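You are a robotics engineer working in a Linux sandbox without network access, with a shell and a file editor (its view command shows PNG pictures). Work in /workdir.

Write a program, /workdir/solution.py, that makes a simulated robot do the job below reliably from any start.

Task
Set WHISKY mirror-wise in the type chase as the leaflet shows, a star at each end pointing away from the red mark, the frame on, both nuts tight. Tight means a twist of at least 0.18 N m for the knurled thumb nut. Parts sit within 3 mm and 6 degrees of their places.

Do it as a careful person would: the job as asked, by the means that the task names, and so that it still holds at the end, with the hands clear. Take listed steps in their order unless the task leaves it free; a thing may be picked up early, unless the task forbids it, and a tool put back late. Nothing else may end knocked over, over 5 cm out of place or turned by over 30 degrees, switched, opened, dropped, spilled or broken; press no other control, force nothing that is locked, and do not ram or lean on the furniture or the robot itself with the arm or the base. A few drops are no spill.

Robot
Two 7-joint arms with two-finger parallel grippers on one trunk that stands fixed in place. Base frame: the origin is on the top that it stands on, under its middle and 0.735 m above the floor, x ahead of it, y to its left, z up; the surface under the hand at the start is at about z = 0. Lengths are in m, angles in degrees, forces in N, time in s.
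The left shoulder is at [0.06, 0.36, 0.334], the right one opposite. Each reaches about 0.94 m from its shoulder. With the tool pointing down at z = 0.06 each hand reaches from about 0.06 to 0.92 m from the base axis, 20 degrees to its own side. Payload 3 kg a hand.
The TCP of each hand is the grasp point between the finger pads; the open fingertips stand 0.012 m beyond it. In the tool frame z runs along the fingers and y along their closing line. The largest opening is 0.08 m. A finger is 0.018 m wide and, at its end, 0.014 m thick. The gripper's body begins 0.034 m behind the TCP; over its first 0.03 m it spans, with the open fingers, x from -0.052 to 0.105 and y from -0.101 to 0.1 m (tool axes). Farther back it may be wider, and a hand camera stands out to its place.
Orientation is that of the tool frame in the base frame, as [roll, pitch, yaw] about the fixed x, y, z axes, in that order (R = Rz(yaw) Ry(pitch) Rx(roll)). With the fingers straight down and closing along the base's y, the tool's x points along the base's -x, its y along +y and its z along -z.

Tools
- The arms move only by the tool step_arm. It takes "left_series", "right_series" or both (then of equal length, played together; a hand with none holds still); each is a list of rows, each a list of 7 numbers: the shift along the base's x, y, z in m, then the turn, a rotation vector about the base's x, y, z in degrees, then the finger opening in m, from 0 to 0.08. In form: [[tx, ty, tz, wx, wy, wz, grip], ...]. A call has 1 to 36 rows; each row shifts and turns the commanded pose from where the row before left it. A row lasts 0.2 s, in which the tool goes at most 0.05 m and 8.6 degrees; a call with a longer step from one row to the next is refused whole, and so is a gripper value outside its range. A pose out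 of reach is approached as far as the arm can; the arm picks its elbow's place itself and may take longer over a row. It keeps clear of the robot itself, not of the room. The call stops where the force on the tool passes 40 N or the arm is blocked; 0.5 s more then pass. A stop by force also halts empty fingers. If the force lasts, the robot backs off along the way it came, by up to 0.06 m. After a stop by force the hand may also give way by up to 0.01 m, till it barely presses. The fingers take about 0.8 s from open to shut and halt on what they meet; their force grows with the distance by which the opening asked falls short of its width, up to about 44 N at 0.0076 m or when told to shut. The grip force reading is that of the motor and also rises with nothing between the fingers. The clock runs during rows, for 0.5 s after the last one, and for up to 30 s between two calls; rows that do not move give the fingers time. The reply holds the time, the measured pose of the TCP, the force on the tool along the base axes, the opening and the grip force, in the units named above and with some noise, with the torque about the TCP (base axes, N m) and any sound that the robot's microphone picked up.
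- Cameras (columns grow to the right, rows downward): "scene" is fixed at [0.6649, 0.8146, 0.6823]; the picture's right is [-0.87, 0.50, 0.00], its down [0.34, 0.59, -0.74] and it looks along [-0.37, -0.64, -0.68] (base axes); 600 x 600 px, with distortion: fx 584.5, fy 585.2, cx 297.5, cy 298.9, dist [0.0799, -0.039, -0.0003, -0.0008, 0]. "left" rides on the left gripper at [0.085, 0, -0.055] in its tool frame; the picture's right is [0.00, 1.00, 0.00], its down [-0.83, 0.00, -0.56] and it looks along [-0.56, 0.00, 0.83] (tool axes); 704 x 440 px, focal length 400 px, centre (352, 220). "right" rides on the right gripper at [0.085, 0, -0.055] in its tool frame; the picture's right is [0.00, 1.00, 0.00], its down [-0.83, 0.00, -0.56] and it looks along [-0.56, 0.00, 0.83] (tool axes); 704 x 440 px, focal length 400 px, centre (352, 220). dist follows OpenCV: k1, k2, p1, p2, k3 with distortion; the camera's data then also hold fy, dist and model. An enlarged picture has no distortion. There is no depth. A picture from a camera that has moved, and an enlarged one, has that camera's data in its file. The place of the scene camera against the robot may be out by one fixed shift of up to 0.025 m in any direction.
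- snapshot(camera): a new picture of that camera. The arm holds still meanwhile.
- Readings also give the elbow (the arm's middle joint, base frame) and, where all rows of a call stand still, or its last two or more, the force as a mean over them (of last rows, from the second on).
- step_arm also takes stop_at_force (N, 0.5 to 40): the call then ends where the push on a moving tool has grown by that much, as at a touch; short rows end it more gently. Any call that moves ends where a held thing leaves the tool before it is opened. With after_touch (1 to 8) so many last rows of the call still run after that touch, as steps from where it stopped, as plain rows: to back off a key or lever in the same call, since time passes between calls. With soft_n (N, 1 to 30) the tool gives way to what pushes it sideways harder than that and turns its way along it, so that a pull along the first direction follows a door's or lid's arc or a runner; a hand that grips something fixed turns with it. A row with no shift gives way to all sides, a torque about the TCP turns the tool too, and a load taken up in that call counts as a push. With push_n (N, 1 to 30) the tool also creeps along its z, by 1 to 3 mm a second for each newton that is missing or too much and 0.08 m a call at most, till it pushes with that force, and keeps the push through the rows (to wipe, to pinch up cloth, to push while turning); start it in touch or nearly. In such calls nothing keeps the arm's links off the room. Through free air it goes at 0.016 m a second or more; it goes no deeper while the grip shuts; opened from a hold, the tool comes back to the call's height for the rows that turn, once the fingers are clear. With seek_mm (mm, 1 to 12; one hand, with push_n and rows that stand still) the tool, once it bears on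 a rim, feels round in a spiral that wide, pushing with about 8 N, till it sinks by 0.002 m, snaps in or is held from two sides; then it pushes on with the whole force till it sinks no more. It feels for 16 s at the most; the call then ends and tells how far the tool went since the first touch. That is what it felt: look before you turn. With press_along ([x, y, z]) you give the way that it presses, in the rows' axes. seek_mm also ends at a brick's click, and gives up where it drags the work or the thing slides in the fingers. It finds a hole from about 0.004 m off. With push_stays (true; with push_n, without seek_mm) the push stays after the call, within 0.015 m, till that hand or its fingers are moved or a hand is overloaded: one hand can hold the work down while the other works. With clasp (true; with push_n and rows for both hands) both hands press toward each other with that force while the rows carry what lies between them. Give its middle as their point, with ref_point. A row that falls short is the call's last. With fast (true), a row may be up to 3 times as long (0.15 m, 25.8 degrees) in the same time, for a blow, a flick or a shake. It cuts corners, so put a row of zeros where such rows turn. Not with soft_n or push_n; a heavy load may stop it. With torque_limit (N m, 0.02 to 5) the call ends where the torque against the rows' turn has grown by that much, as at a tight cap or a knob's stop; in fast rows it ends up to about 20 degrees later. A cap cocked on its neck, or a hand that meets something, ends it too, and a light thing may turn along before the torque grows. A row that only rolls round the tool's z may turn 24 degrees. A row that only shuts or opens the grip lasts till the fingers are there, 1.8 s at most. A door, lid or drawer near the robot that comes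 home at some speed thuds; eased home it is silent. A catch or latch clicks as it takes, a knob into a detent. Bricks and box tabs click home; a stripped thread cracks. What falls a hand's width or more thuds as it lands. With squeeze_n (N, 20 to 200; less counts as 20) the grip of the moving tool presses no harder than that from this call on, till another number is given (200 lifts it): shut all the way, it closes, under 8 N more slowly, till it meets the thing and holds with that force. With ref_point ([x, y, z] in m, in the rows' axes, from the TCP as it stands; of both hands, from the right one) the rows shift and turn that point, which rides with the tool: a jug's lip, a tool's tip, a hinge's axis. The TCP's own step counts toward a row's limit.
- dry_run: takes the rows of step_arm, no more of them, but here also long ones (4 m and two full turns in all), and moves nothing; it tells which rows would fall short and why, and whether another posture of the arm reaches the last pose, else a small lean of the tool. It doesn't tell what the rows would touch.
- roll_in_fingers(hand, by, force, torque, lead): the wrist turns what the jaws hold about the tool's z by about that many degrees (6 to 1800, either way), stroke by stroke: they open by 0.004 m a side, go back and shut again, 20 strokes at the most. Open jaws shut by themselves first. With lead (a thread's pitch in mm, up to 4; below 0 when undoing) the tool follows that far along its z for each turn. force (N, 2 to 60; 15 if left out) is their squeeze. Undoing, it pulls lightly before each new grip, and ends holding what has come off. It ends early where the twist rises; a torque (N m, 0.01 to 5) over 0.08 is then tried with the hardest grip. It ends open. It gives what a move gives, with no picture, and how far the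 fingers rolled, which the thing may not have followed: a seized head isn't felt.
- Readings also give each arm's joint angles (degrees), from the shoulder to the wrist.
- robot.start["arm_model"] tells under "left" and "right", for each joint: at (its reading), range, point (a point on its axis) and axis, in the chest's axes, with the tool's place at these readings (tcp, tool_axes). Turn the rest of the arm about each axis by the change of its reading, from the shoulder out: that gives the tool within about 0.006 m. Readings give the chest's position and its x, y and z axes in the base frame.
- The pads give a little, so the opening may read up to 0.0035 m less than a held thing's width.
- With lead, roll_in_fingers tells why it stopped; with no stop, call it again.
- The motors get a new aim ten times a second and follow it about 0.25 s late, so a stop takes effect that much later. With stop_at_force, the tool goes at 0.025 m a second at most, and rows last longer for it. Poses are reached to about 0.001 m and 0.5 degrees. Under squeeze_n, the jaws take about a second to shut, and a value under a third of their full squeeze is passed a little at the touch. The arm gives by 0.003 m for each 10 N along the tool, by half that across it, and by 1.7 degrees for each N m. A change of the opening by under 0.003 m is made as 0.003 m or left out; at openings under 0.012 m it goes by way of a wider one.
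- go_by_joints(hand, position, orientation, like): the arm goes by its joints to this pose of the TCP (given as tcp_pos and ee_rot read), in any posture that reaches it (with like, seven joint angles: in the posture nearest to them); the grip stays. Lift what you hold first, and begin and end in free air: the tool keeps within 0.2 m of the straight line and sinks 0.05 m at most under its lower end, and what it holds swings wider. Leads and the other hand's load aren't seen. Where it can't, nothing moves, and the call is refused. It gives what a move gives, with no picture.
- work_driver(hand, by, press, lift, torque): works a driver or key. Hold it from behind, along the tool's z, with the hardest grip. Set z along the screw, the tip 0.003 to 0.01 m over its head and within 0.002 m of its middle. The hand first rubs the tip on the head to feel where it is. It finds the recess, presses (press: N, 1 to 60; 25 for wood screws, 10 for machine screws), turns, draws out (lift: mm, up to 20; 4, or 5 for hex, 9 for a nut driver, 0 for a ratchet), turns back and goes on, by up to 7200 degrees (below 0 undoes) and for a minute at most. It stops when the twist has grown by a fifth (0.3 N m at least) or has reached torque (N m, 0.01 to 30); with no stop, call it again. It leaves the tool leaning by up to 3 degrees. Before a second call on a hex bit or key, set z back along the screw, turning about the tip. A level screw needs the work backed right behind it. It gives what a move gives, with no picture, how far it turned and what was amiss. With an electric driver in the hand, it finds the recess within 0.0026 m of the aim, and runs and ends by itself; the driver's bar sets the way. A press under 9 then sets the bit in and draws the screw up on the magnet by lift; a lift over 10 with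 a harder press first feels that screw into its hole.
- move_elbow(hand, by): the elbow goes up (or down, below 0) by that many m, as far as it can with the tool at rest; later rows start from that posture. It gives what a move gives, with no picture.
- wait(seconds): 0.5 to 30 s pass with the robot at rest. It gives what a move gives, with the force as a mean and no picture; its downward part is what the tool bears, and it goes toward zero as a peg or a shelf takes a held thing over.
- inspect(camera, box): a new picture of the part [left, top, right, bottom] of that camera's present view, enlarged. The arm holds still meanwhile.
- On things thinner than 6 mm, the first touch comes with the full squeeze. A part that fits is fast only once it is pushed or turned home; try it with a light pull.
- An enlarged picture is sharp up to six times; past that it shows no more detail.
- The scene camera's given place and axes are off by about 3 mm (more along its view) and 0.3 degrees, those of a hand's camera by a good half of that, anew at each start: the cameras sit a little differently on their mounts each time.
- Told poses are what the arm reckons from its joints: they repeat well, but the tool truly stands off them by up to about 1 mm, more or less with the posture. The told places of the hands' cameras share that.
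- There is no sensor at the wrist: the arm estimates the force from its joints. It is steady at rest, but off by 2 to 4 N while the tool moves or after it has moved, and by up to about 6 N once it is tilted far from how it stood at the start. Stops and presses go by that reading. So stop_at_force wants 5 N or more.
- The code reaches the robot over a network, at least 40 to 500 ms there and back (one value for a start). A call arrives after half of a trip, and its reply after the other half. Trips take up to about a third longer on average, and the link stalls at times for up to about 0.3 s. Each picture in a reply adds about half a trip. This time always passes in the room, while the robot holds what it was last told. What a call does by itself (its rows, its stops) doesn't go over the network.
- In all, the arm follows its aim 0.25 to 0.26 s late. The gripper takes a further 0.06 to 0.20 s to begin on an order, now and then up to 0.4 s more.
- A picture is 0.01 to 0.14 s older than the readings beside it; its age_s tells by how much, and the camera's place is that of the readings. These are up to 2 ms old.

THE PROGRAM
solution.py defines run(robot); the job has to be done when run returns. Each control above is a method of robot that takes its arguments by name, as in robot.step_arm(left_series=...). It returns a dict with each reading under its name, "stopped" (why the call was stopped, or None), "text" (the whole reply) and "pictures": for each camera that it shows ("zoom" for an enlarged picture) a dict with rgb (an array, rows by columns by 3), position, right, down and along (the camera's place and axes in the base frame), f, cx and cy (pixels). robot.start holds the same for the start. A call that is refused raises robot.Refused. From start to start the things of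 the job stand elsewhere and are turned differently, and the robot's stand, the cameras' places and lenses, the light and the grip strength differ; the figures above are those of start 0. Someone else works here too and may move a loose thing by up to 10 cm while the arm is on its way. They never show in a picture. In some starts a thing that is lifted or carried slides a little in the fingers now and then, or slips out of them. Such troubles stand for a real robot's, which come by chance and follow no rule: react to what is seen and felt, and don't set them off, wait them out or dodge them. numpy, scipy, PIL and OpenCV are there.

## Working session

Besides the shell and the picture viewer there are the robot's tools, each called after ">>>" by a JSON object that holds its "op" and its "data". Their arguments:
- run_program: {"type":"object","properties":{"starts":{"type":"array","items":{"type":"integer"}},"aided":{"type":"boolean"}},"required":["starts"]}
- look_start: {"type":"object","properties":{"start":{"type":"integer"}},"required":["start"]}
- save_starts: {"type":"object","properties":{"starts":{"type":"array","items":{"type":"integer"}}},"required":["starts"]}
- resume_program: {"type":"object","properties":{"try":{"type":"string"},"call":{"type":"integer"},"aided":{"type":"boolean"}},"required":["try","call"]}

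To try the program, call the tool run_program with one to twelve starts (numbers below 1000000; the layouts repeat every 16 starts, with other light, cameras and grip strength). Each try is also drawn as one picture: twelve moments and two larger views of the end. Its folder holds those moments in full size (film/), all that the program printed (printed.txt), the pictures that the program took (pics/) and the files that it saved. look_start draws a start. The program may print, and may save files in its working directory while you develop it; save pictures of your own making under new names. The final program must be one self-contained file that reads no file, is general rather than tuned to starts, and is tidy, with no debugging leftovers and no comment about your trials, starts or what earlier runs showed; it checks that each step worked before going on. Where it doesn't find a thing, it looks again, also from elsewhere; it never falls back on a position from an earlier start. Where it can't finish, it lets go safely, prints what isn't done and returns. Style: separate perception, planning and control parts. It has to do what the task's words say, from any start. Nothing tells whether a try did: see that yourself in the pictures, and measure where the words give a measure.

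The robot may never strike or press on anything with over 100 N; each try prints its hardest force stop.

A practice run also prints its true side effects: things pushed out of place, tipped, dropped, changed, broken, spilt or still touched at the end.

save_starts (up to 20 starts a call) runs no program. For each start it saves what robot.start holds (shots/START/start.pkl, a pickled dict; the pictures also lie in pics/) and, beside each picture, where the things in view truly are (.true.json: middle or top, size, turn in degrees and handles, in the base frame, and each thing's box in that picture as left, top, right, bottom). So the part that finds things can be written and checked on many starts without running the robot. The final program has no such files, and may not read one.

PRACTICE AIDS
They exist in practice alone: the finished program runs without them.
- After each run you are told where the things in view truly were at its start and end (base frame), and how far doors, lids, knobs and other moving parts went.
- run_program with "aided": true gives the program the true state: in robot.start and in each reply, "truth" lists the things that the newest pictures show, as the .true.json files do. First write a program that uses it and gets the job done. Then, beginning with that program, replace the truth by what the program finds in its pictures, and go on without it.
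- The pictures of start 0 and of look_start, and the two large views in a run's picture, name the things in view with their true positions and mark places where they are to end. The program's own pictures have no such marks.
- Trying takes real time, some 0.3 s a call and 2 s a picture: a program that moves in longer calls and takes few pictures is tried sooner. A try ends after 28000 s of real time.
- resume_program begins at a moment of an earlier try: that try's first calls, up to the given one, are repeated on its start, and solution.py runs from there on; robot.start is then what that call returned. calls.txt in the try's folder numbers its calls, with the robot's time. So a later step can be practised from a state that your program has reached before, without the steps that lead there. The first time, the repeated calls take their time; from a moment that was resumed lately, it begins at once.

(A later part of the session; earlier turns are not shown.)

```bash
cd /workdir; head -c 3500 runs/004_start0/printed.txt
```

```text
[ 0.35 -0.3   0.4 ] [0.3498, -0.2996, 0.3991] [179.9, 0.1, 179.9] [22.8, -49.7, -8.4, 150.7, -6.5, 78.6, 18.7] None
dict_keys(['stopped', 'text', 'left hand would fall short', 'truth', 'pictures']) left hand would fall short: row 1 (row 1: the arm would meet the robot's body; short by 0.198 m and 0.0 degrees; no clear posture reaches the last pose from here; it does with the tool turned by [0.0, 30.0, 0.0] degrees about the base axes)
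every row is in reach
left hand would fall short: row 2, 3 (row 2: joint 2, 7 at its end (1 is at the shoulder); short by 0.001 m and 4.0 degrees; another posture of the arm reaches the last pose)
[0.4195 0.2475 0.1476] [0.4195, 0.247, 0.1476] [-180.0, 0.0, 135.0] [0.0, -8.0, 18.6, 160.3, 5.5, 27.4, -31.5] None
[0.4672 0.1998 0.1696] [0.4669, 0.2004, 0.17] [180.0, -30.0, 135.2] [2.3, 12.3, 23.4, 127.5, -14.8, 70.8, -9.9] None
[0.4328 0.2205 0.1815] [0.433, 0.2204, 0.1818] [179.9, -15.0, 179.8] [-1.2, -3.9, 20.2, 145.5, 7.6, 52.7, 13.2] None
[0.4269 0.2009 0.1797] [0.4273, 0.2008, 0.1799] [-180.0, -9.9, -134.9] [-0.9, -8.3, 22.6, 152.2, 18.8, 41.0, 51.6] None
[0.4465 0.2482 0.1797] [0.4455, 0.248, 0.1793] [-179.6, -9.9, 89.9] [3.7, -8.0, 15.2, 152.8, -11.5, 39.1, -62.2] None
[0.4854 0.2594 0.1725] [0.4856, 0.2597, 0.1726] [179.9, -0.1, 45.0] [6.2, -2.7, 7.1, 149.1, 0.5, 33.5, -122.1] None
[0.45 0.4  0.2 ] [0.4492, 0.4008, 0.2009] [179.9, 0.0, 134.9] [-13.6, -14.4, 8.1, 156.4, 3.2, 37.7, -53.4] None
[0.4363 0.4347 0.1051] [0.4366, 0.4341, 0.1048] [179.9, 0.0, 134.9] [-16.4, 1.7, 5.2, 159.2, -0.6, 19.0, -55.8] None
[0.403  0.4032 0.1127] [0.402, 0.4038, 0.1132] [-179.7, 14.8, -148.8] [-51.3, -4.8, 34.3, 169.1, -54.8, 0.8, 69.0] None
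[0.4678 0.387  0.1127] [0.4691, 0.3864, 0.1131] [179.9, 15.0, -59.2] [72.3, 16.8, -68.8, 149.3, 6.1, 33.3, 118.7] None
[0.4728 0.4451 0.0987] [0.4727, 0.4446, 0.0983] [179.9, -29.9, -148.9] [23.8, 23.0, -38.1, 130.4, 24.0, 63.6, -1.6] None
[0.4192 0.468  0.1127] [0.4188, 0.4686, 0.1133] [179.9, 14.8, 121.0] [16.9, -1.2, -33.7, 160.1, 39.4, 21.7, -112.6] None
[0.484  0.4518 0.1127] [0.4839, 0.4515, 0.1116] [180.0, 15.3, 30.9] [18.2, 12.9, -30.8, 139.4, 15.9, 45.3, -174.6] None
[0.45 0.3  0.2 ] [0.4499, 0.3005, 0.2009] [179.9, -0.2, 90.0] [24.2, -14.2, -16.3, 155.8, -6.8, 38.0, -76.3] None
[0.314  0.0521 0.0756] [0.3146, 0.0524, 0.0758] [180.0, 10.2, 90.0] [48.1, 9.9, 7.9, 157.1, 43.2, 6.4, -76.9] None
[0.3392 0.0158 0.0667] [0.3394, 0.0153, 0.0673] [179.7, -30.0, 135.3] [69.6, 26.9, -19.2, 124.8, 12.5, 60.5, -4.0] None
```

```bash
cd /workdir; cat > tmp/sheet.py <<'E'
import pickle,cv2,numpy as np,sys
def sheet(ims,cols,scale=1.0,names=None):
    out=[]
    for i,im in enumerate(ims):
        im=cv2.resize(im,None,fx=scale,fy=scale,interpolation=cv2.INTER_AREA) if scale!=1 else im.copy()
        if names: cv2.putText(im,str(names[i]),(4,16),0,0.5,(0,255,255),1)
        out.append(im)
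    h=max(o.shape[0] for o in out); w=max(o.shape[1] for o in out)
    out=[cv2.copyMakeBorder(o,0,h-o.shape[0],0,w-o.shape[1],0) for o in out]
    while len(out)%cols: out.append(np.zeros_like(out[0]))
    return np.vstack([np.hstack(out[i:i+cols]) for i in range(0,len(out),cols)])
if __name__=='__main__':
    s={d['name']:d for d in pickle.load(open(sys.argv[1],'rb'))}
    names=sys.argv[4:]
    cv2.imwrite('tmp/o.png',sheet([np.ascontiguousarray(s[n]['pic']['rgb'][::-1,::-1,::-1]) for n in names],int(sys.argv[2]),float(sys.argv[3]),names))
E
python3 tmp/sheet.py runs/004_start0/saved.pkl 2 0.9 t1_0 t2_0 t4_0 t5_1 n0_0 n1_0
```

```text
(no output)
```

View /workdir/tmp/o.png

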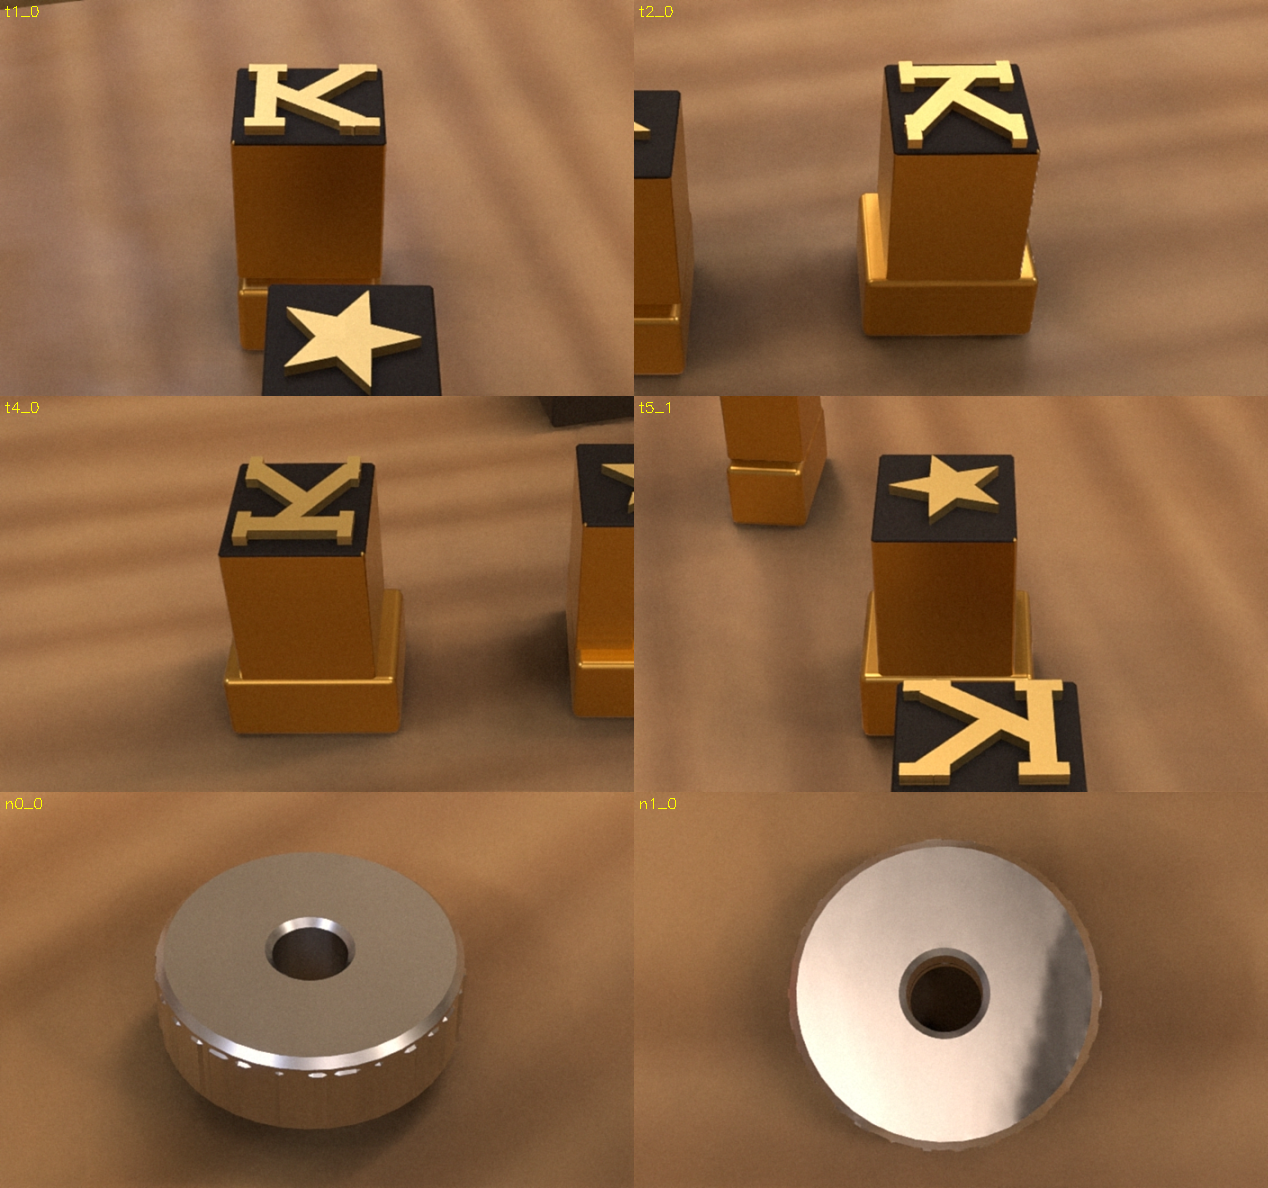

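```bash
cd /workdir; cat > tmp/ba.py <<'E'
import pickle,cv2,numpy as np
from scipy.spatial.transform import Rotation as Rot
from scipy.optimize import least_squares
from scipy.ndimage import map_coordinates
def camof(p,he=np.zeros(7),dv=np.zeros(3)):
    R=np.column_stack([p['right'],p['down'],p['along']]); u,_,v=np.linalg.svd(R); R=u@v
    return p['position']+R@he[:3]*1e-3+dv*1e-3, R@Rot.from_rotvec(he[3:6]*1e-3).as_matrix(), p['f']*(1+he[6]*1e-3),p['cx'],p['cy']
def proj(c,P):
    q=(P-c[0])@c[1]; return q[...,:2]/q[...,2:]*c[2]+np.array([c[3]-0.5,c[4]-0.5])
def Rz(a): return Rot.from_euler('z',a,degrees=True).as_matrix()
def seg(a,b,n=12,m=0.12):
    a=np.array(a,float);b=np.array(b,float); t=np.linspace(m,1-m,n)[:,None]; d=(b-a)/np.linalg.norm(b-a)
    return np.hstack([a+t*(b-a),np.tile(d,(n,1))])
def rect(x0,x1,y0,y1,z,n=30,k=8): return np.vstack([seg([x0,y0,z],[x1,y0,z],n,.03),seg([x0,y1,z],[x1,y1,z],n,.03),seg([x0,y0,z],[x0,y1,z],k),seg([x1,y0,z],[x1,y1,z],k)])
def circ(x,y,z,r,n=16):
    a=np.arange(n)*2*np.pi/n; return np.column_stack([x+r*np.cos(a),y+r*np.sin(a),z+0*a,-np.sin(a),np.cos(a),0*a])
def place(S,x,y,yaw):
    R=Rz(yaw); return np.hstack([(S[:,:3]@R.T+[x,y,0])*1e-3,S[:,3:]@R.T])
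def search(img,c,S,rad_mm):
    uv=proj(c,S[:,:3]); t=proj(c,S[:,:3]+1e-4*S[:,3:])-uv; t/=np.linalg.norm(t,axis=1)[:,None]; n=np.column_stack([-t[:,1],t[:,0]])
    z=((S[:,:3]-c[0])@c[1])[:,2]; r=max(2,np.median(rad_mm*1e-3*c[2]/z))
    s=np.arange(-r-1,r+1.01,0.5); G=0
    for k in (-2,0,2):
        P=uv[:,None]+s[None,:,None]*n[:,None]+k*t[:,None]
        G=G+np.stack([map_coordinates(img[...,ch],[P[...,1],P[...,0]],order=1,mode='nearest') for ch in range(3)],-1)
    g=np.linalg.norm(G[:,2:]-G[:,:-2],axis=2)/3; s=s[1:-1]
    i=np.clip(g.argmax(1),1,len(s)-2); a=np.arange(len(i))
    off=s[i]+0.25*(g[a,i-1]-g[a,i+1])/np.minimum(g[a,i-1]-2*g[a,i]+g[a,i+1],-1e-6)
    ok=(g[a,i]>2.5)&(g.argmax(1)==i)&(uv[:,0]>r+3)&(uv[:,0]<700-r)&(uv[:,1]>r+3)&(uv[:,1]<436-r)&(z>0)
    return uv+off[:,None]*n,n,ok,z/c[2]*1e3
def fit(views,model,P,free,rads,he=None,prior_v=0.3,fixhe=False):
    he=np.zeros(7) if he is None else he.copy()
    imgs=[cv2.GaussianBlur(v['pic']['rgb'].astype(np.float32),(0,0),0.8) for v in views]
    groups=sorted({v['name'].split('_')[0] for v in views}); gi=[groups.index(v['name'].split('_')[0]) for v in views]
    x=np.r_[[P[k] for k in free],he,np.zeros(3*len(groups))]; nf=len(free); he0=he.copy()
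    def un(x):
        Q=dict(P); Q.update(zip(free,x[:nf])); return Q,[camof(v['pic'],x[nf:nf+7],x[nf+7+3*g:nf+10+3*g]) for v,g in zip(views,gi)]
    for rad in rads:
        Q,C=un(x); c0=[c[0] for c in C]
        obs=[search(im,c,model(Q,c[0]),rad) for im,c in zip(imgs,C)]
        def res(x):
            Q,C=un(x); r=[]
            for c,cc,(uv,n,ok,sc) in zip(C,c0,obs):
                r.append((((proj(c,model(Q,cc)[:,:3])-uv)*n).sum(1)*sc)[ok])
            return np.r_[np.concatenate(r),(x[nf:nf+7]-he0)*(10 if fixhe else 0.01),x[nf+7:]*0.1/prior_v]
        o=least_squares(res,x,loss='soft_l1' if rad>1 else 'cauchy',f_scale=rad/6,max_nfev=12); x=o.x
        print(rad,len(o.fun),np.median(abs(o.fun)))
    Q,C=un(x); print({k:round(Q[k],2) for k in free}); print('he',np.round(x[nf:nf+7],2)); print(np.round(x[nf+7:].reshape(-1,3),2))
    return Q,x[nf:nf+7],C
def draw(view,c,S):
    im=np.ascontiguousarray(view['pic']['rgb'][...,::-1])
    for u in proj(c,S[:,:3]):
        if abs(u).max()<3000: cv2.circle(im,(int(round(u[0]*16)),int(round(u[1]*16))),16,(0,255,0),-1,cv2.LINE_AA,4)
    return im
E
cat > tmp/ba1.py <<'E'
import sys; sys.path.insert(0,'tmp')
from ba import *
from sheet import sheet
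V=[d for d in pickle.load(open('runs/004_start0/saved.pkl','rb')) if d['name'][0]=='v' and '_' in d['name']]
P=dict(cx=400,cy=236,ca=-135,L=135,W=31,H=20,pl=87.5,pw=13.5,oy=10,sx=113,sz=43,sr=2.3,fx=493,fy=205,fa=-135,fl=132,fw=22,fz=22,wl=87.5,ww=11,hx=113,hr=3.7,m0=11,m1=-28,m2=-16.5,m3=7)
def model(Q,cam):
    g=type('g',(),Q)
    A=np.vstack([rect(-g.L,g.L,-g.W,g.W,g.H),rect(-g.pl,g.pl,-g.pw,g.pw,g.H),circ(g.sx,0,g.sz,g.sr),circ(-g.sx,0,g.sz,g.sr),
       seg([-g.m3,g.m1,g.H],[g.m3,g.m1,g.H],6),seg([-g.m3,g.m1,g.H],[0,g.m2,g.H],6),seg([g.m3,g.m1,g.H],[0,g.m2,g.H],6)])
    A[:,1]-=g.oy
    B=np.vstack([rect(-g.fl,g.fl,-g.fw,g.fw,g.fz),rect(-g.wl,g.wl,-g.ww,g.ww,g.fz),circ(g.hx,0,g.fz,g.hr),circ(-g.hx,0,g.fz,g.hr)])
    return np.vstack([place(A,g.cx,g.cy,g.ca),place(B,g.fx,g.fy,g.fa)])
Q,he,C=fit(V,model,P,[k for k in P if k not in('oy','m0')],[3,2,1.2,0.7,0.5])
pickle.dump((Q,he),open('tmp/ba1.pkl','wb'))
idx=[0,1,2,3,9,11]
cv2.imwrite('tmp/o.png',sheet([draw(V[i],C[i],model(Q,C[i][0])) for i in idx],2,0.9,[V[i]['name'] for i in idx]))
E
time python3 tmp/ba1.py
```

```text
3 1308 0.12298169061531401
2 1340 0.09884756926164748
1.2 1360 0.09226253487329107
0.7 1365 0.06447968049452327
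0.5 1317 0.05444173427779355
{'cx': np.float64(398.56), 'cy': np.float64(237.35), 'ca': np.float64(-135.34), 'L': np.float64(136.4), 'W': np.float64(30.2), 'H': np.float64(20.92), 'pl': np.float64(88.29), 'pw': np.float64(14.32), 'sx': np.float64(114.2), 'sz': np.float64(42.89), 'sr': np.float64(2.03), 'fx': np.float64(493.14), 'fy': np.float64(205.19), 'fa': np.float64(-134.58), 'fl': np.float64(133.26), 'fw': np.float64(22.11), 'fz': np.float64(21.27), 'wl': np.float64(88.95), 'ww': np.float64(11.22), 'hx': np.float64(114.22), 'hr': np.float64(3.9), 'm1': np.float64(-15171368959.9), 'm2': np.float64(15039155934.04), 'm3': np.float64(-7143525585.99)}
he [-0.98  0.54 -1.46  2.05  1.38  4.36  1.37]
[[-0.04 -0.02 -0.  ]
 [ 0.15  0.05  0.04]
 [ 0.01 -0.03  0.11]
 [ 0.01 -0.03  0.31]
 [-0.    0.08 -0.28]
 [-0.1  -0.06 -0.28]]
real	0m28.831s
user	0m32.466s
sys	0m0.321s
```

View /workdir/tmp/o.png

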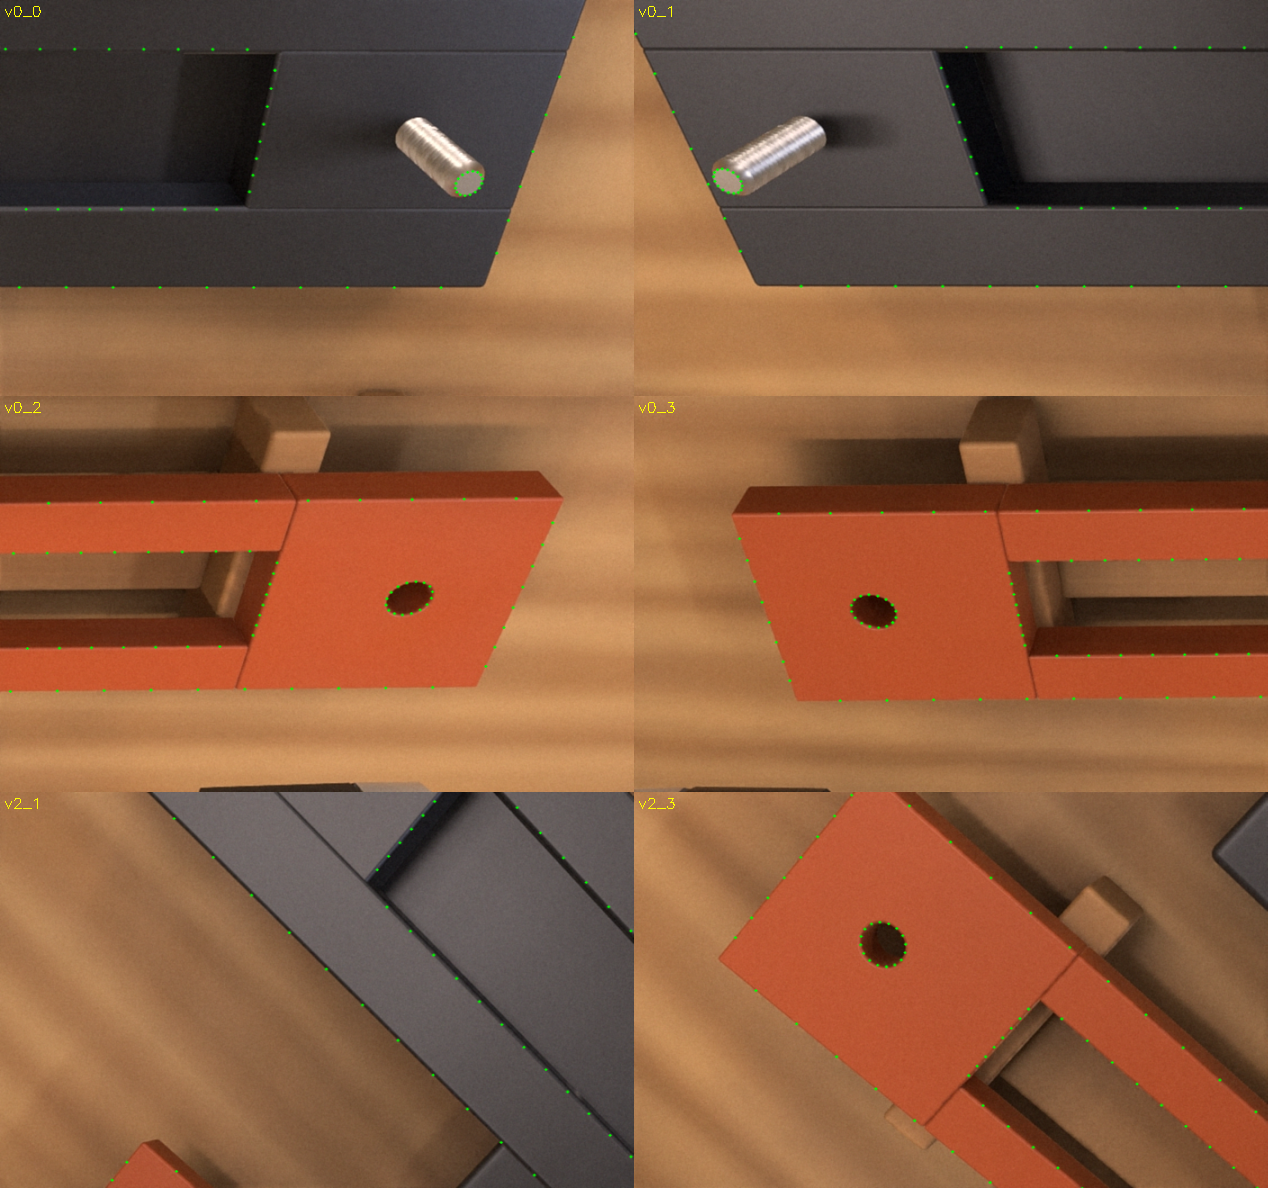

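```bash
cd /workdir; cat > tmp/ba2.py <<'E'
import sys; sys.path.insert(0,'tmp')
from ba import *
from sheet import sheet
ALL=pickle.load(open('runs/004_start0/saved.pkl','rb'))
V=[d for d in ALL if d['name'][0]=='v' and '_' in d['name']]
P=dict(cx=400,cy=236,ca=-135.3,L=135,W=30,H=21.5,pl=87.5,pw=14,oy=11,sx=113,sz=43,sr=2.0,fx=493,fy=205,fa=-134.6,fl=132,fw=22,fz=22,wl=88,ww=11,hx=113,hr=3.9)
def model(Q,cam):
    g=type('g',(),Q)
    A=np.vstack([rect(-g.L,g.L,-g.W,g.W,g.H),rect(-g.pl,g.pl,-g.pw,g.pw,g.H),circ(g.sx,0,g.sz,g.sr),circ(-g.sx,0,g.sz,g.sr)])
    A[:,1]-=g.oy
    B=np.vstack([rect(-g.fl,g.fl,-g.fw,g.fw,g.fz),rect(-g.wl,g.wl,-g.ww,g.ww,g.fz),circ(g.hx,0,g.fz,g.hr),circ(-g.hx,0,g.fz,g.hr)])
    return np.vstack([place(A,g.cx,g.cy,g.ca),place(B,g.fx,g.fy,g.fa)])
Q,he,C=fit(V,model,P,[k for k in P if k not in('oy','fl','fz')],[2,1.2,0.6],he=np.array([-1,.5,-1.5,2,1.4,4.3,0]))
pickle.dump((Q,he),open('tmp/ba1.pkl','wb'))
# types
V=[d for d in ALL if d['name'][0]=='t' and '_' in d['name']]
def tmodel(w,bd,fd,zt,zf,x,y,a,cam):
    c=(cam*1e3-[x,y,0])@Rz(a); S=[rect(-w,w,-bd,bd,zt,8,8)]
    for s in(-1,1):
        if s*c[0]>w+20: S+= [seg([s*w,-fd,0.3],[s*w,fd,0.3]),seg([s*w,-fd,0],[s*w,-fd,zf],5),seg([s*w,fd,0],[s*w,fd,zf],5),seg([s*w,-bd,zf],[s*w,bd,zf])]
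        if s*c[1]>fd+20: S+= [seg([-w,s*fd,0.3],[w,s*fd,0.3]),seg([-w,s*bd,zf],[-w,s*bd,zt],8),seg([w,s*bd,zf],[w,s*bd,zt],8)]
    return place(np.vstack(S),x,y,a)
def model2(Q,cam):
    g=type('g',(),Q)
    return np.vstack([tmodel(g.wk,g.bd,g.fd,g.zt,g.zf,g.kx,g.ky,g.ka,cam),tmodel(g.ws,g.bd,g.fd,g.zt,g.zf,g.sx,g.sy,g.sa,cam)])
P=dict(wk=11,ws=11.5,bd=10,fd=13,zt=36.4,zf=11,kx=464,ky=443,ka=121,sx=423,sy=412,sa=-149)
Q,he,C=fit(V,model2,P,list(P),[1.5,1.0,0.6,0.4],he=he,fixhe=True,prior_v=0.5)
idx=[2,4,6,8,11,0]
cv2.imwrite('tmp/o.png',sheet([draw(V[i],C[i],model2(Q,C[i][0])) for i in idx],3,0.7,[V[i]['name'] for i in idx]))
E
time python3 tmp/ba2.py | sed 's/np.float64//g'
```

```text
2 1322 0.1127377688739289
1.2 1358 0.0902251761033796
0.6 1369 0.062462104617377785
{'cx': (399.82), 'cy': (236.43), 'ca': (-135.36), 'L': (135.11), 'W': (29.91), 'H': (21.65), 'pl': (87.44), 'pw': (14.17), 'sx': (113.12), 'sz': (43.4), 'sr': (2.01), 'fx': (492.74), 'fy': (205.33), 'fa': (-134.59), 'fw': (21.91), 'wl': (88.1), 'ww': (11.12), 'hx': (113.14), 'hr': (3.86)}
he [-0.94  0.86  0.33  2.09  1.31  4.51  0.66]
[[-0.01 -0.02  0.17]
 [ 0.    0.23  0.1 ]
 [-0.   -0.04  0.01]
 [ 0.09 -0.04  0.2 ]
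 [ 0.04  0.08 -0.36]
 [-0.15 -0.15 -0.35]]
1.5 987 0.0769161315336718
1.0 984 0.056676183736893634
0.6 985 0.04946441643707472
0.4 978 0.043130269472008806
{'wk': (10.73), 'ws': (11.53), 'bd': (10.01), 'fd': (12.91), 'zt': (35.92), 'zf': (11.27), 'kx': (464.26), 'ky': (443.33), 'ka': (120.97), 'sx': (422.85), 'sy': (412.27), 'sa': (-149.42)}
he [-0.94  0.86  0.33  2.09  1.31  4.51  0.66]
[[-0.    0.53  0.  ]
 [ 0.03 -0.07  0.18]
 [ 0.01 -0.16 -0.18]
 [-0.13 -0.05  0.07]
 [ 0.22  0.28 -0.17]
 [-0.07 -0.07 -0.91]]
real	0m22.453s
user	0m28.567s
sys	0m0.211s
```

View /workdir/tmp/o.png

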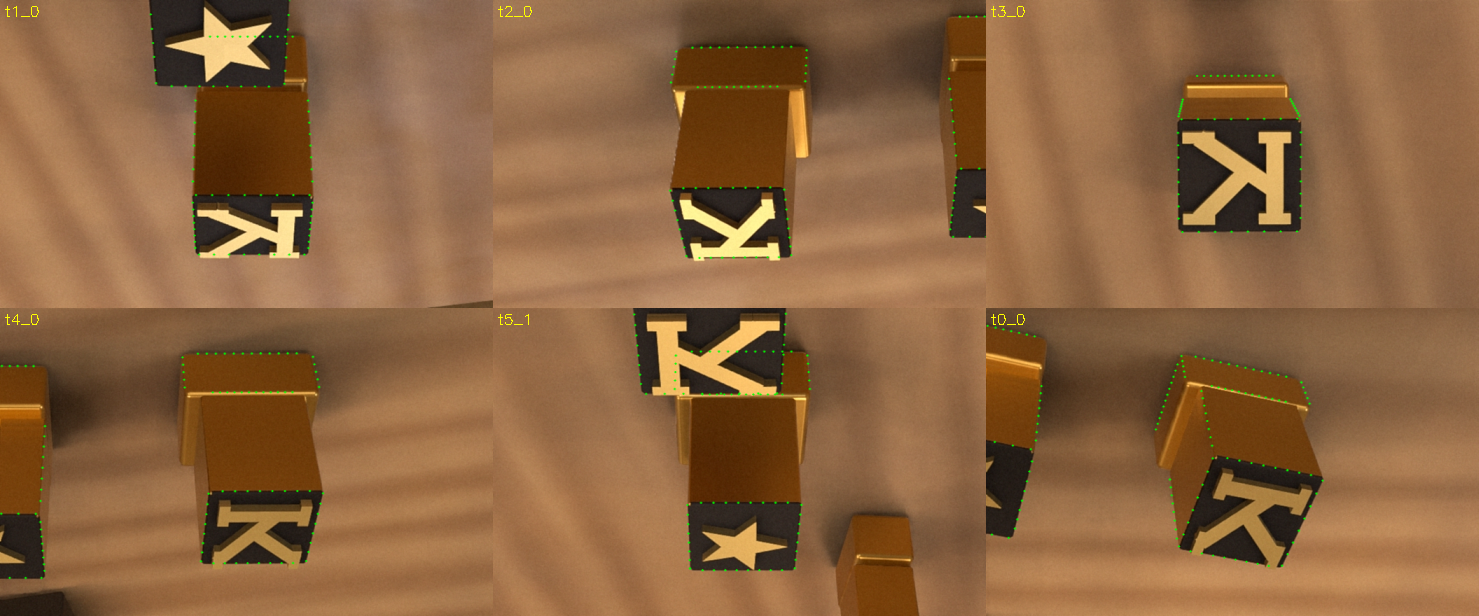

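```bash
cd /workdir
cat > tmp/leafgeo.py <<'E'
import sys,json; sys.path.insert(0,'tmp')
from ba import *
from sheet import sheet
ims=[]
for s in range(16):
    T={t['name']:t for t in json.load(open(f'shots/{s}/pics/000_scene.true.json'))['things']}
    L=T['strap stamp leaflet']; F=T['orange clamp frame']; C=T['steel type chase']
    Rl=Rz(L['yaw']); Rf=Rz(F['yaw']); Rc=Rz(C['yaw'])
    cor=[(np.array(F['centre'])+Rf@[x,0.1,0]-L['centre'])@Rl for x in(-0.03,0.03)]
    cc=[(np.array(C['centre'])+Rc@[x,0.089,0]-L['centre'])@Rl for x in(-0.14,0.14)]
    print(s,'hand corner beyond leaflet foot line (mm)',np.round([(c[1]+0.0965)*1e3 for c in cor]),'x',np.round(cor[0][0],3),'| chase',np.round([(c[1]+0.0965)*1e3 for c in cc]), '| frame in chase', np.round((np.array(F['centre'])-C['centre'])@Rc*1e3))
    if s in(1,6):
        d=pickle.load(open(f'shots/{s}/start.pkl','rb')); p=d['pictures']['scene']; im=np.ascontiguousarray(p['rgb'][...,::-1])
        S=np.vstack([seg([x,-96.5,0],[x,37.5,265],20,0) for x in(-210,210)]+[seg([-210,-96.5,0],[210,-96.5,0],20,0),seg([-210,37.5,265],[210,37.5,265],20,0)])
        S=place(S,L['centre'][0]*1e3,L['centre'][1]*1e3,L['yaw'])[:,:3]
        c=camof(p); uv,_=cv2.projectPoints((S-c[0])@c[1],np.zeros(3),np.zeros(3),np.array([[p['f'],0,p['cx']],[0,p['fy'],p['cy']],[0,0,1]]),p['dist'])
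        for u in uv[:,0]: cv2.circle(im,(int(u[0]),int(u[1])),1,(0,255,0),-1)
        ims.append(im)
cv2.imwrite('tmp/o.png',sheet(ims,2))
E
python3 tmp/leafgeo.py
```

```text
0 hand corner beyond leaflet foot line (mm) [-5.  3.] x -0.066 | chase [-111.  -77.] | frame in chase [-44.  88.  -4.]
1 hand corner beyond leaflet foot line (mm) [28. 23.] x -0.07 | chase [ -95. -115.] | frame in chase [-81. 114.  -4.]
2 hand corner beyond leaflet foot line (mm) [18. 22.] x -0.04 | chase [-111. -126.] | frame in chase [-29. 127.  -4.]
3 hand corner beyond leaflet foot line (mm) [-32. -12.] x -0.119 | chase [-174. -140.] | frame in chase [-108.  143.   -4.]
4 hand corner beyond leaflet foot line (mm) [2. 0.] x -0.065 | chase [-119. -124.] | frame in chase [  1. 112.  -4.]
5 hand corner beyond leaflet foot line (mm) [13. 13.] x -0.136 | chase [-126. -121.] | frame in chase [-105.  128.   -4.]
6 hand corner beyond leaflet foot line (mm) [39. 37.] x -0.13 | chase [-60. -85.] | frame in chase [-100.   91.   -4.]
7 hand corner beyond leaflet foot line (mm) [13.  6.] x -0.078 | chase [-102. -106.] | frame in chase [-20. 103.  -4.]
8 hand corner beyond leaflet foot line (mm) [27. 30.] x -0.02 | chase [-120. -125.] | frame in chase [-60. 139.  -4.]
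9 hand corner beyond leaflet foot line (mm) [10. 18.] x -0.039 | chase [-101.  -76.] | frame in chase [-74.  99.  -4.]
10 hand corner beyond leaflet foot line (mm) [21. 14.] x -0.059 | chase [ -81. -105.] | frame in chase [-23.  98.  -4.]
11 hand corner beyond leaflet foot line (mm) [23. 35.] x -0.098 | chase [-88. -88.] | frame in chase [-88. 108.  -4.]
12 hand corner beyond leaflet foot line (mm) [ 6. 17.] x -0.134 | chase [-113. -128.] | frame in chase [-137.  116.   -4.]
13 hand corner beyond leaflet foot line (mm) [-14. -11.] x -0.058 | chase [-132. -127.] | frame in chase [-81. 107.  -4.]
14 hand corner beyond leaflet foot line (mm) [ 2. 10.] x -0.123 | chase [-133. -118.] | frame in chase [-119.  128.   -4.]
15 hand corner beyond leaflet foot line (mm) [-13.  -7.] x -0.032 | chase [-128.  -98.] | frame in chase [-39.  96.  -4.]
```

View /workdir/tmp/o.png

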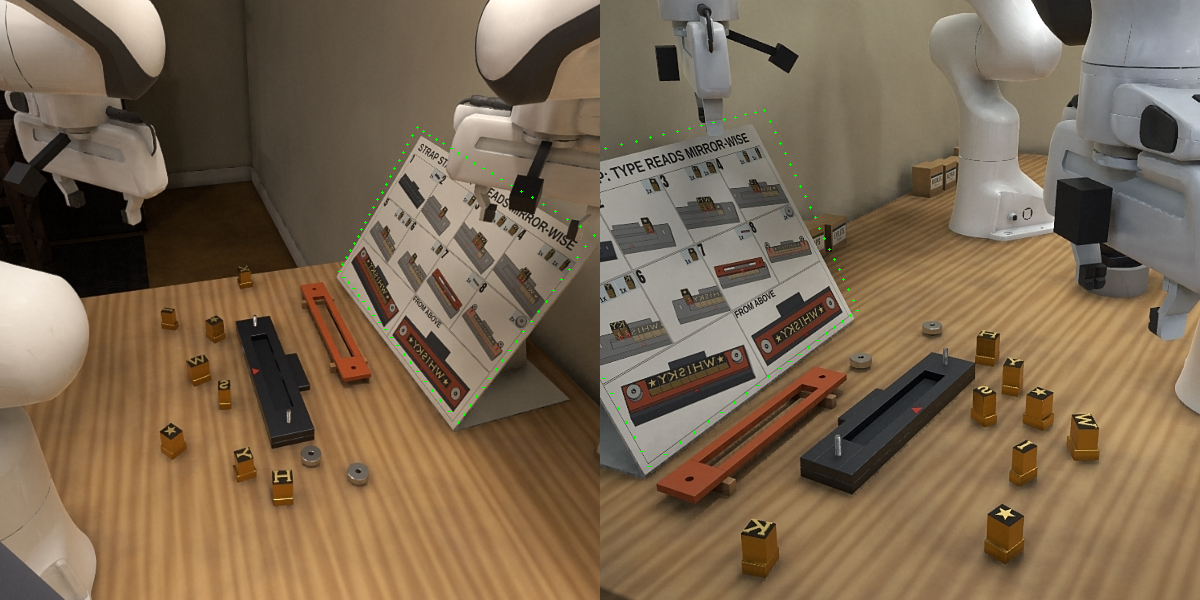

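```bash
cd /workdir
cat > solution.py <<'E'
import numpy as np, pickle
from scipy.spatial.transform import Rotation as Rot

def Rof(rpy): return Rot.from_euler('xyz', rpy, degrees=True).as_matrix()
def down(yaw, tilt=0):
    return Rot.from_euler('z',yaw,degrees=True).as_matrix() @ Rof([180,0,180]) @ Rot.from_euler('y',tilt,degrees=True).as_matrix()
def run(robot):
    st=dict(robot.start); G=[0.08]
    def log(tag,r):
        st.update(r); print(tag,st['clock'],np.round(np.array(st['left_tcp_pos'])*1e3,1),st['left_ee_rot'],st['left_force'],st['left_width'],st['left_gripper_force'],r['stopped'])
    def rows(hand,p,R,v=0.04):
        p0=np.array(st[hand+'_tcp_pos']); R0=Rof(st[hand+'_ee_rot'])
        w=Rot.from_matrix(R@R0.T).as_rotvec(degrees=True); d=np.array(p)-p0
        n=int(max(np.linalg.norm(d)/v,np.linalg.norm(w)/8))+1
        return [list(d/n)+list(w/n)+[G[0]]]*n
    def move(hand,p,R,v=0.04,**kw):
        log('move %s'%np.round(np.array(p)*1e3,1),robot.step_arm(**{hand+'_series':rows(hand,p,R,v)},**kw))
    def step(d,n=1,**kw):
        log('step %s'%d,robot.step_arm(left_series=[list(np.array(d)*1e-3/n)+[0,0,0,G[0]]]*n,**kw))
    def wait(t=1.0): log('wait',robot.wait(seconds=t))
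    T={t['name']:t for t in st['truth']}
    saved=[]
    def snap(name,box=None):
        r=robot.snapshot(camera='left') if box is None else robot.inspect(camera='left',box=box)
        saved.append(dict(name=name,pic=list(r['pictures'].values())[0],tcp=st['left_tcp_pos'],rot=st['left_ee_rot'],q=st['left_joint angles']))
    move('right',[0.35,-0.3,0.40],down(0))
    k=np.array([0.46426,0.44333,0.032]); R=down(121-180)
    move('left',k+[0,0,0.05],R); wait(); wait(); wait(3)
    for d in ([0,0,0],[0,0,0],[0.3,0,0],[0.3,0,0],[0.3,0,0],[0.3,0,0],[-0.3,0,0],[-0.3,0,0],[-0.3,0,0],[0,0.5,0],[0,0.5,0],[0,-0.5,0],[0,-0.5,0],[0,0,0.5],[0,0,-0.5]): step(d)
    wait()
    G[0]=0.0; step([0,0,0]); snap('shut',[192,240,512,440])
    G[0]=0.04; step([0,0,0])
    for i in range(3): move('left',k+[0,0,0.05],R)
    step([0,0,-50],5); wait()
    move('left',k,R)
    snap('around',[192,240,512,440])
    G[0]=0.0; step([0,0,0]); wait()
    snap('held0',[192,240,512,440])
    step([0,0,60],5); wait()
    c=np.array([0.39982,0.23643,0]); a=np.radians(-135.36); ex=np.array([np.cos(a),np.sin(a),0]); ey=np.array([-np.sin(a),np.cos(a),0]); c=c-0.011*ey
    R=down(-135.36)
    move('left',c+0.07*ex+[0,0,0.092],R); wait()
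    for i in range(3): move('left',c+0.07*ex+[0,0,0.06],R)
    snap('over'); snap('over1',[176,200,528,420])
    step([0,0,-12],6,stop_at_force=8); wait()
    snap('in1',[176,200,528,420])
    step([0,0,-12],12,stop_at_force=8); wait()
    step([0,0,3],2); wait()
    step(list(ex*12),12,stop_at_force=8); wait()
    snap('in2',[176,200,528,420])
    step(list(ex*3),6); wait()
    step(list(-ex*4),2); wait()
    G[0]=0.035; step([0,0,0]); step([0,0,40],4); wait()
    snap('after',[176,100,528,320])
    print(st['truth'][0])
    pickle.dump(saved,open('saved.pkl','wb'))
E
```

```text
(no output)
```

>>> {"op": "run_program", "data": {"starts": [0], "aided": true}}

```text
start 0: the program ran to its end; ended at 73 s after 61 calls; force stops 0; side effects: none; picture: runs/005_start0/film.png
truly, at the start (base frame, m): steel type chase middle [0.4, 0.236, 0.022], turned -135.0 degrees; brass star type middle [0.216, 0.296, 0.019], turned -71.0 degrees; brass letter k type middle [0.464, 0.443, 0.019], turned 121.0 degrees; brass letter s type middle [0.276, 0.395, 0.019], turned -97.0 degrees; brass letter i type middle [0.388, 0.353, 0.019], turned -64.0 degrees; brass letter h type middle [0.256, 0.22, 0.019], turned 142.0 degrees; brass letter w type middle [0.305, 0.305, 0.019], turned 180.0 degrees; brass star type middle [0.423, 0.412, 0.019], turned -149.0 degrees; orange clamp frame middle [0.493, 0.205, 0.018], turned -135.0 degrees; knurled thumb nut middle [0.314, 0.041, 0.007], turned -155.0 degrees; knurled thumb nut middle [0.209, 0.161, 0.007], turned 80.0 degrees; strap stamp leaflet middle [0.595, 0.035, 0.133], turned -142.0 degrees; frame rest middle [0.493, 0.205, 0.007], turned -135.0 degrees
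truly, at the end (base frame, m): steel type chase middle [0.4, 0.236, 0.022], turned -135.0 degrees; brass star type middle [0.216, 0.296, 0.019], turned -71.0 degrees; brass letter y type middle [0.117, 0.186, 0.019], turned 133.0 degrees; brass letter k type middle [0.339, 0.191, 0.03], turned 45.0 degrees; brass letter s type middle [0.276, 0.395, 0.019], turned -97.0 degrees; brass letter i type middle [0.388, 0.353, 0.019], turned -64.0 degrees; brass letter h type middle [0.256, 0.22, 0.019], turned 142.0 degrees; brass letter w type middle [0.305, 0.305, 0.019], turned 180.0 degrees; brass star type middle [0.423, 0.412, 0.019], turned -149.0 degrees; orange clamp frame middle [0.493, 0.205, 0.018], turned -135.0 degrees; knurled thumb nut middle [0.314, 0.041, 0.007], turned -155.0 degrees; knurled thumb nut middle [0.209, 0.161, 0.007], turned 80.0 degrees; frame rest middle [0.493, 0.205, 0.007], turned -135.0 degrees; strap stamp leaflet middle [0.595, 0.035, 0.133], turned -142.0 degrees; small carton of burrs middle [0.417, -0.304, 0.033], turned -136.0 degrees; small carton of snaps middle [0.362, -0.36, 0.029], turned -138.0 degrees
3.9 [342.6 195.   92.9] [179.8, -0.3, 44.2] [0.1, -0.3, -0.3] 0.0198 44.4 None
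wait 45.5 [342.6 195.2  93. ] [179.9, -0.3, 44.3] [0.5, -0.7, -1.6] 0.0198 43.8 None
move [342.3 195.1  60. ] 46.3 [342.  194.8  60.2] [180.0, -0.2, 44.6] [0.6, -0.8, -1.2] 0.0198 43.8 None
move [342.3 195.1  60. ] 47.1 [342.4 196.1  59.7] [179.9, 0.3, 44.7] [0.1, 0.5, 0.4] 0.0198 44.0 None
move [342.3 195.1  60. ] 47.9 [342.6 194.9  59.9] [180.0, -0.1, 44.6] [-1.1, 0.4, -0.8] 0.0198 44.2 None
step [0, 0, -12] 50.0 [342.8 194.6  47.9] [180.0, -0.2, 44.6] [-0.7, -1.5, -0.2] 0.0198 44.1 None
wait 51.5 [342.8 194.7  48. ] [180.0, -0.2, 44.7] [-0.8, -1.5, -0.2] 0.0198 43.8 None
step [0, 0, -12] 53.8 [342.5 194.7  41.7] [180.0, -0.2, 44.7] [0.1, -0.6, -0.1] 0.0198 44.0 stopped in row 8 (left hand): the force on the tool changed by as much as was asked; the commanded pose now lies on the row's line, as far along as the tool got
wait 55.4 [342.5 194.7  41.7] [180.0, -0.2, 44.7] [0.1, -0.6, -0.2] 0.0198 44.5 None
step [0, 0, 3] 56.4 [342.4 194.7  44.7] [180.0, -0.2, 44.7] [-0.3, 0.3, -2.0] 0.0198 43.9 None
wait 58.0 [342.4 194.8  44.6] [180.0, -0.2, 44.7] [-0.3, 0.3, -2.1] 0.0198 44.3 None
step [np.float64(-8.538428126511429), np.float64(-8.431799637586186), np.float64(0.0)] 60.8 [337.8 190.   44.8] [-180.0, -0.5, 44.8] [1.2, 0.8, -1.4] 0.0198 44.1 stopped in row 11 (left hand): the force on the tool changed by as much as was asked; the commanded pose now lies on the row's line, as far along as the tool got
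wait 62.4 [337.9 190.1  44.6] [179.9, 0.0, 44.8] [1.5, -0.3, -0.9] 0.0198 43.8 None
step [np.float64(-2.134607031627857), np.float64(-2.1079499093965466), np.float64(0.0)] 64.3 [337.8 189.6  45.8] [179.9, -0.4, 44.9] [5.6, 7.2, -1.2] 0.0198 44.1 None
wait 65.9 [337.8 189.6  45.7] [179.9, -0.4, 44.9] [5.5, 7.1, -1.2] 0.0198 43.6 None
step [np.float64(2.8461427088371427), np.float64(2.8105998791953954), np.float64(-0.0)] 66.8 [338.5 190.3  44.6] [179.9, 0.0, 44.8] [0.1, -0.1, -2.0] 0.0198 44.4 None
wait 68.4 [338.5 190.4  44.7] [179.9, 0.0, 44.8] [0.1, -0.2, -2.0] 0.0198 43.9 None
step [0, 0, 0] 69.4 [338.5 190.4  44.7] [179.9, 0.0, 44.8] [0.1, -0.1, -0.5] 0.0348 0.1 None
step [0, 0, 40] 70.8 [338.5 190.7  84.6] [179.9, 0.0, 44.8] [0.1, -0.2, 0.3] 0.0348 0.1 None
wait 72.4 [338.7 190.6  84.6] [179.9, 0.0, 44.8] [0.1, -0.1, 0.3] 0.0348 0.2 None
{'name': 'steel type chase', 'centre': [0.4, 0.236, 0.022], 'size': [0.27, 0.082, 0.043], 'yaw': -135.0, 'tilt': 0, 'foot_top_z': [0.0, 0.043]}
```

```bash
cd /workdir; head -42 runs/005_start0/printed.txt; python3 tmp/sheet.py runs/005_start0/saved.pkl 2 0.9 shut around held0 over over1 in2
```

```text
move [ 350. -300.  400.] 2.7 [387.7 514.  289.4] [-180.0, 0.0, -180.0] [-0.2, -1.1, -0.1] 0.0801 0.0 None
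move [464.3 443.3  82. ] 4.9 [464.5 443.8  81.6] [-179.8, 0.1, 120.6] [-1.4, 0.0, 0.8] 0.0801 0.1 None
wait 6.5 [464.2 444.   82. ] [-179.8, 0.1, 120.9] [-1.6, 0.1, 0.5] 0.0801 0.1 None
wait 8.1 [464.2 444.   82. ] [-179.8, 0.1, 120.9] [-1.5, 0.1, 0.5] 0.0801 0.1 None
wait 11.7 [464.2 444.   82. ] [-179.8, 0.1, 120.9] [-1.5, 0.1, 0.5] 0.0801 0.1 None
step [0, 0, 0] 12.5 [464.2 444.   82. ] [-179.8, 0.1, 120.9] [-1.5, 0.1, 0.5] 0.0801 0.0 None
step [0, 0, 0] 13.3 [464.2 444.   82. ] [-179.8, 0.1, 120.9] [-1.5, 0.1, 0.5] 0.0801 0.1 None
step [0.3, 0, 0] 14.1 [465.1 443.5  82.3] [-179.8, 0.1, 120.9] [-0.7, 1.0, 0.7] 0.0801 0.0 None
step [0.3, 0, 0] 14.8 [465.  443.5  82.3] [-179.8, 0.1, 120.9] [-0.7, 1.1, 0.8] 0.0801 0.1 None
step [0.3, 0, 0] 15.6 [465.1 443.5  82.3] [-179.8, 0.1, 120.9] [-0.7, 1.1, 0.7] 0.0801 0.0 None
step [0.3, 0, 0] 16.4 [465.  443.5  82.3] [-179.8, 0.1, 120.9] [-0.7, 1.1, 0.7] 0.0801 0.0 None
step [-0.3, 0, 0] 17.2 [465.  443.5  82.3] [-179.8, 0.1, 120.9] [-0.7, 1.1, 0.7] 0.0801 0.0 None
step [-0.3, 0, 0] 18.0 [465.  443.5  82.3] [-179.8, 0.1, 120.9] [-0.8, 1.1, 0.7] 0.0801 0.0 None
step [-0.3, 0, 0] 18.8 [465.1 443.5  82.3] [-179.8, 0.1, 120.9] [-0.7, 1.1, 0.7] 0.0801 0.1 None
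step [0, 0.5, 0] 19.6 [465.  443.5  82.3] [-179.8, 0.1, 120.9] [-0.7, 1.1, 0.7] 0.0801 0.0 None
step [0, 0.5, 0] 20.4 [464.7 445.1  82.2] [-179.8, 0.1, 120.9] [-1.7, 0.0, 0.5] 0.0801 0.1 None
step [0, -0.5, 0] 21.2 [464.4 444.1  82.1] [-179.8, 0.1, 120.9] [-0.9, -0.2, -0.5] 0.0801 0.0 None
step [0, -0.5, 0] 22.0 [465.1 443.6  82.1] [-179.8, 0.1, 120.9] [-0.1, -0.6, -0.1] 0.0801 0.1 None
step [0, 0, 0.5] 22.8 [465.1 443.5  83.2] [-179.8, 0.1, 120.9] [-0.4, 0.5, 0.4] 0.0801 0.1 None
step [0, 0, -0.5] 23.6 [465.1 443.6  83.1] [-179.8, 0.1, 120.9] [-0.5, 0.5, 0.4] 0.0801 0.1 None
wait 25.1 [465.1 443.5  83.1] [-179.8, 0.1, 120.9] [-0.4, 0.5, 0.4] 0.0801 0.0 None
step [0, 0, 0] 26.8 [465.1 443.5  82.7] [-179.8, 0.1, 120.9] [-0.5, 0.0, 1.5] 0.0 34.5 None
step [0, 0, 0] 28.1 [465.  443.5  82.5] [-179.8, 0.1, 120.9] [-0.5, 0.0, 1.5] 0.0399 0.0 None
move [464.3 443.3  82. ] 28.9 [464.2 443.4  82.6] [179.7, -0.1, 120.9] [0.4, 0.2, -0.1] 0.0399 0.0 None
move [464.3 443.3  82. ] 29.7 [464.  443.1  81.1] [-179.9, 0.1, 121.3] [0.7, -1.7, -0.7] 0.0399 0.0 None
move [464.3 443.3  82. ] 30.4 [464.1 443.2  82.3] [-179.9, 0.1, 120.7] [-0.6, 0.0, 0.6] 0.0399 0.0 None
step [0, 0, -50] 32.0 [464.2 443.5  32.5] [-179.9, 0.1, 120.8] [0.6, -0.5, 0.5] 0.0399 0.1 None
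wait 33.6 [464.  443.4  32.6] [-180.0, 0.1, 120.8] [0.6, -0.5, 0.4] 0.0399 0.0 None
move [464.3 443.3  32. ] 34.5 [464.9 443.4  31.4] [-179.9, 0.1, 121.1] [-0.8, -0.9, 0.9] 0.0399 0.1 None
step [0, 0, 0] 36.2 [464.8 443.4  31.2] [180.0, 0.0, 121.3] [-0.4, -1.0, 1.5] 0.0198 44.1 None
wait 37.8 [464.8 443.4  31.3] [180.0, 0.0, 121.3] [-0.4, -1.0, 1.5] 0.0198 44.0 None
step [0, 0, 60] 39.6 [464.  443.1  91.6] [-179.9, 0.0, 121.3] [-1.0, -0.7, -1.0] 0.0198 43.6 None
wait 41.1 [464.2 443.1  91.5] [-179.9, 0.1, 121.3] [-0.9, -0.7, -0.9] 0.0198 43.3 None
move [342.3 195.1  92. ] 43.9 [342.6 195.   92.9] [179.8, -0.3, 44.2] [0.1, -0.3, -0.3] 0.0198 44.4 None
wait 45.5 [342.6 195.2  93. ] [179.9, -0.3, 44.3] [0.5, -0.7, -1.6] 0.0198 43.8 None
move [342.3 195.1  60. ] 46.3 [342.  194.8  60.2] [180.0, -0.2, 44.6] [0.6, -0.8, -1.2] 0.0198 43.8 None
move [342.3 195.1  60. ] 47.1 [342.4 196.1  59.7] [179.9, 0.3, 44.7] [0.1, 0.5, 0.4] 0.0198 44.0 None
move [342.3 195.1  60. ] 47.9 [342.6 194.9  59.9] [180.0, -0.1, 44.6] [-1.1, 0.4, -0.8] 0.0198 44.2 None
step [0, 0, -12] 50.0 [342.8 194.6  47.9] [180.0, -0.2, 44.6] [-0.7, -1.5, -0.2] 0.0198 44.1 None
wait 51.5 [342.8 194.7  48. ] [180.0, -0.2, 44.7] [-0.8, -1.5, -0.2] 0.0198 43.8 None
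step [0, 0, -12] 53.8 [342.5 194.7  41.7] [180.0, -0.2, 44.7] [0.1, -0.6, -0.1] 0.0198 44.0 stopped in row 8 (left hand): the force on the tool changed by as much as was asked; the commanded pose now lies on the row's line, as far along as the tool got
wait 55.4 [342.5 194.7  41.7] [180.0, -0.2, 44.7] [0.1, -0.6, -0.2] 0.0198 44.5 None
```

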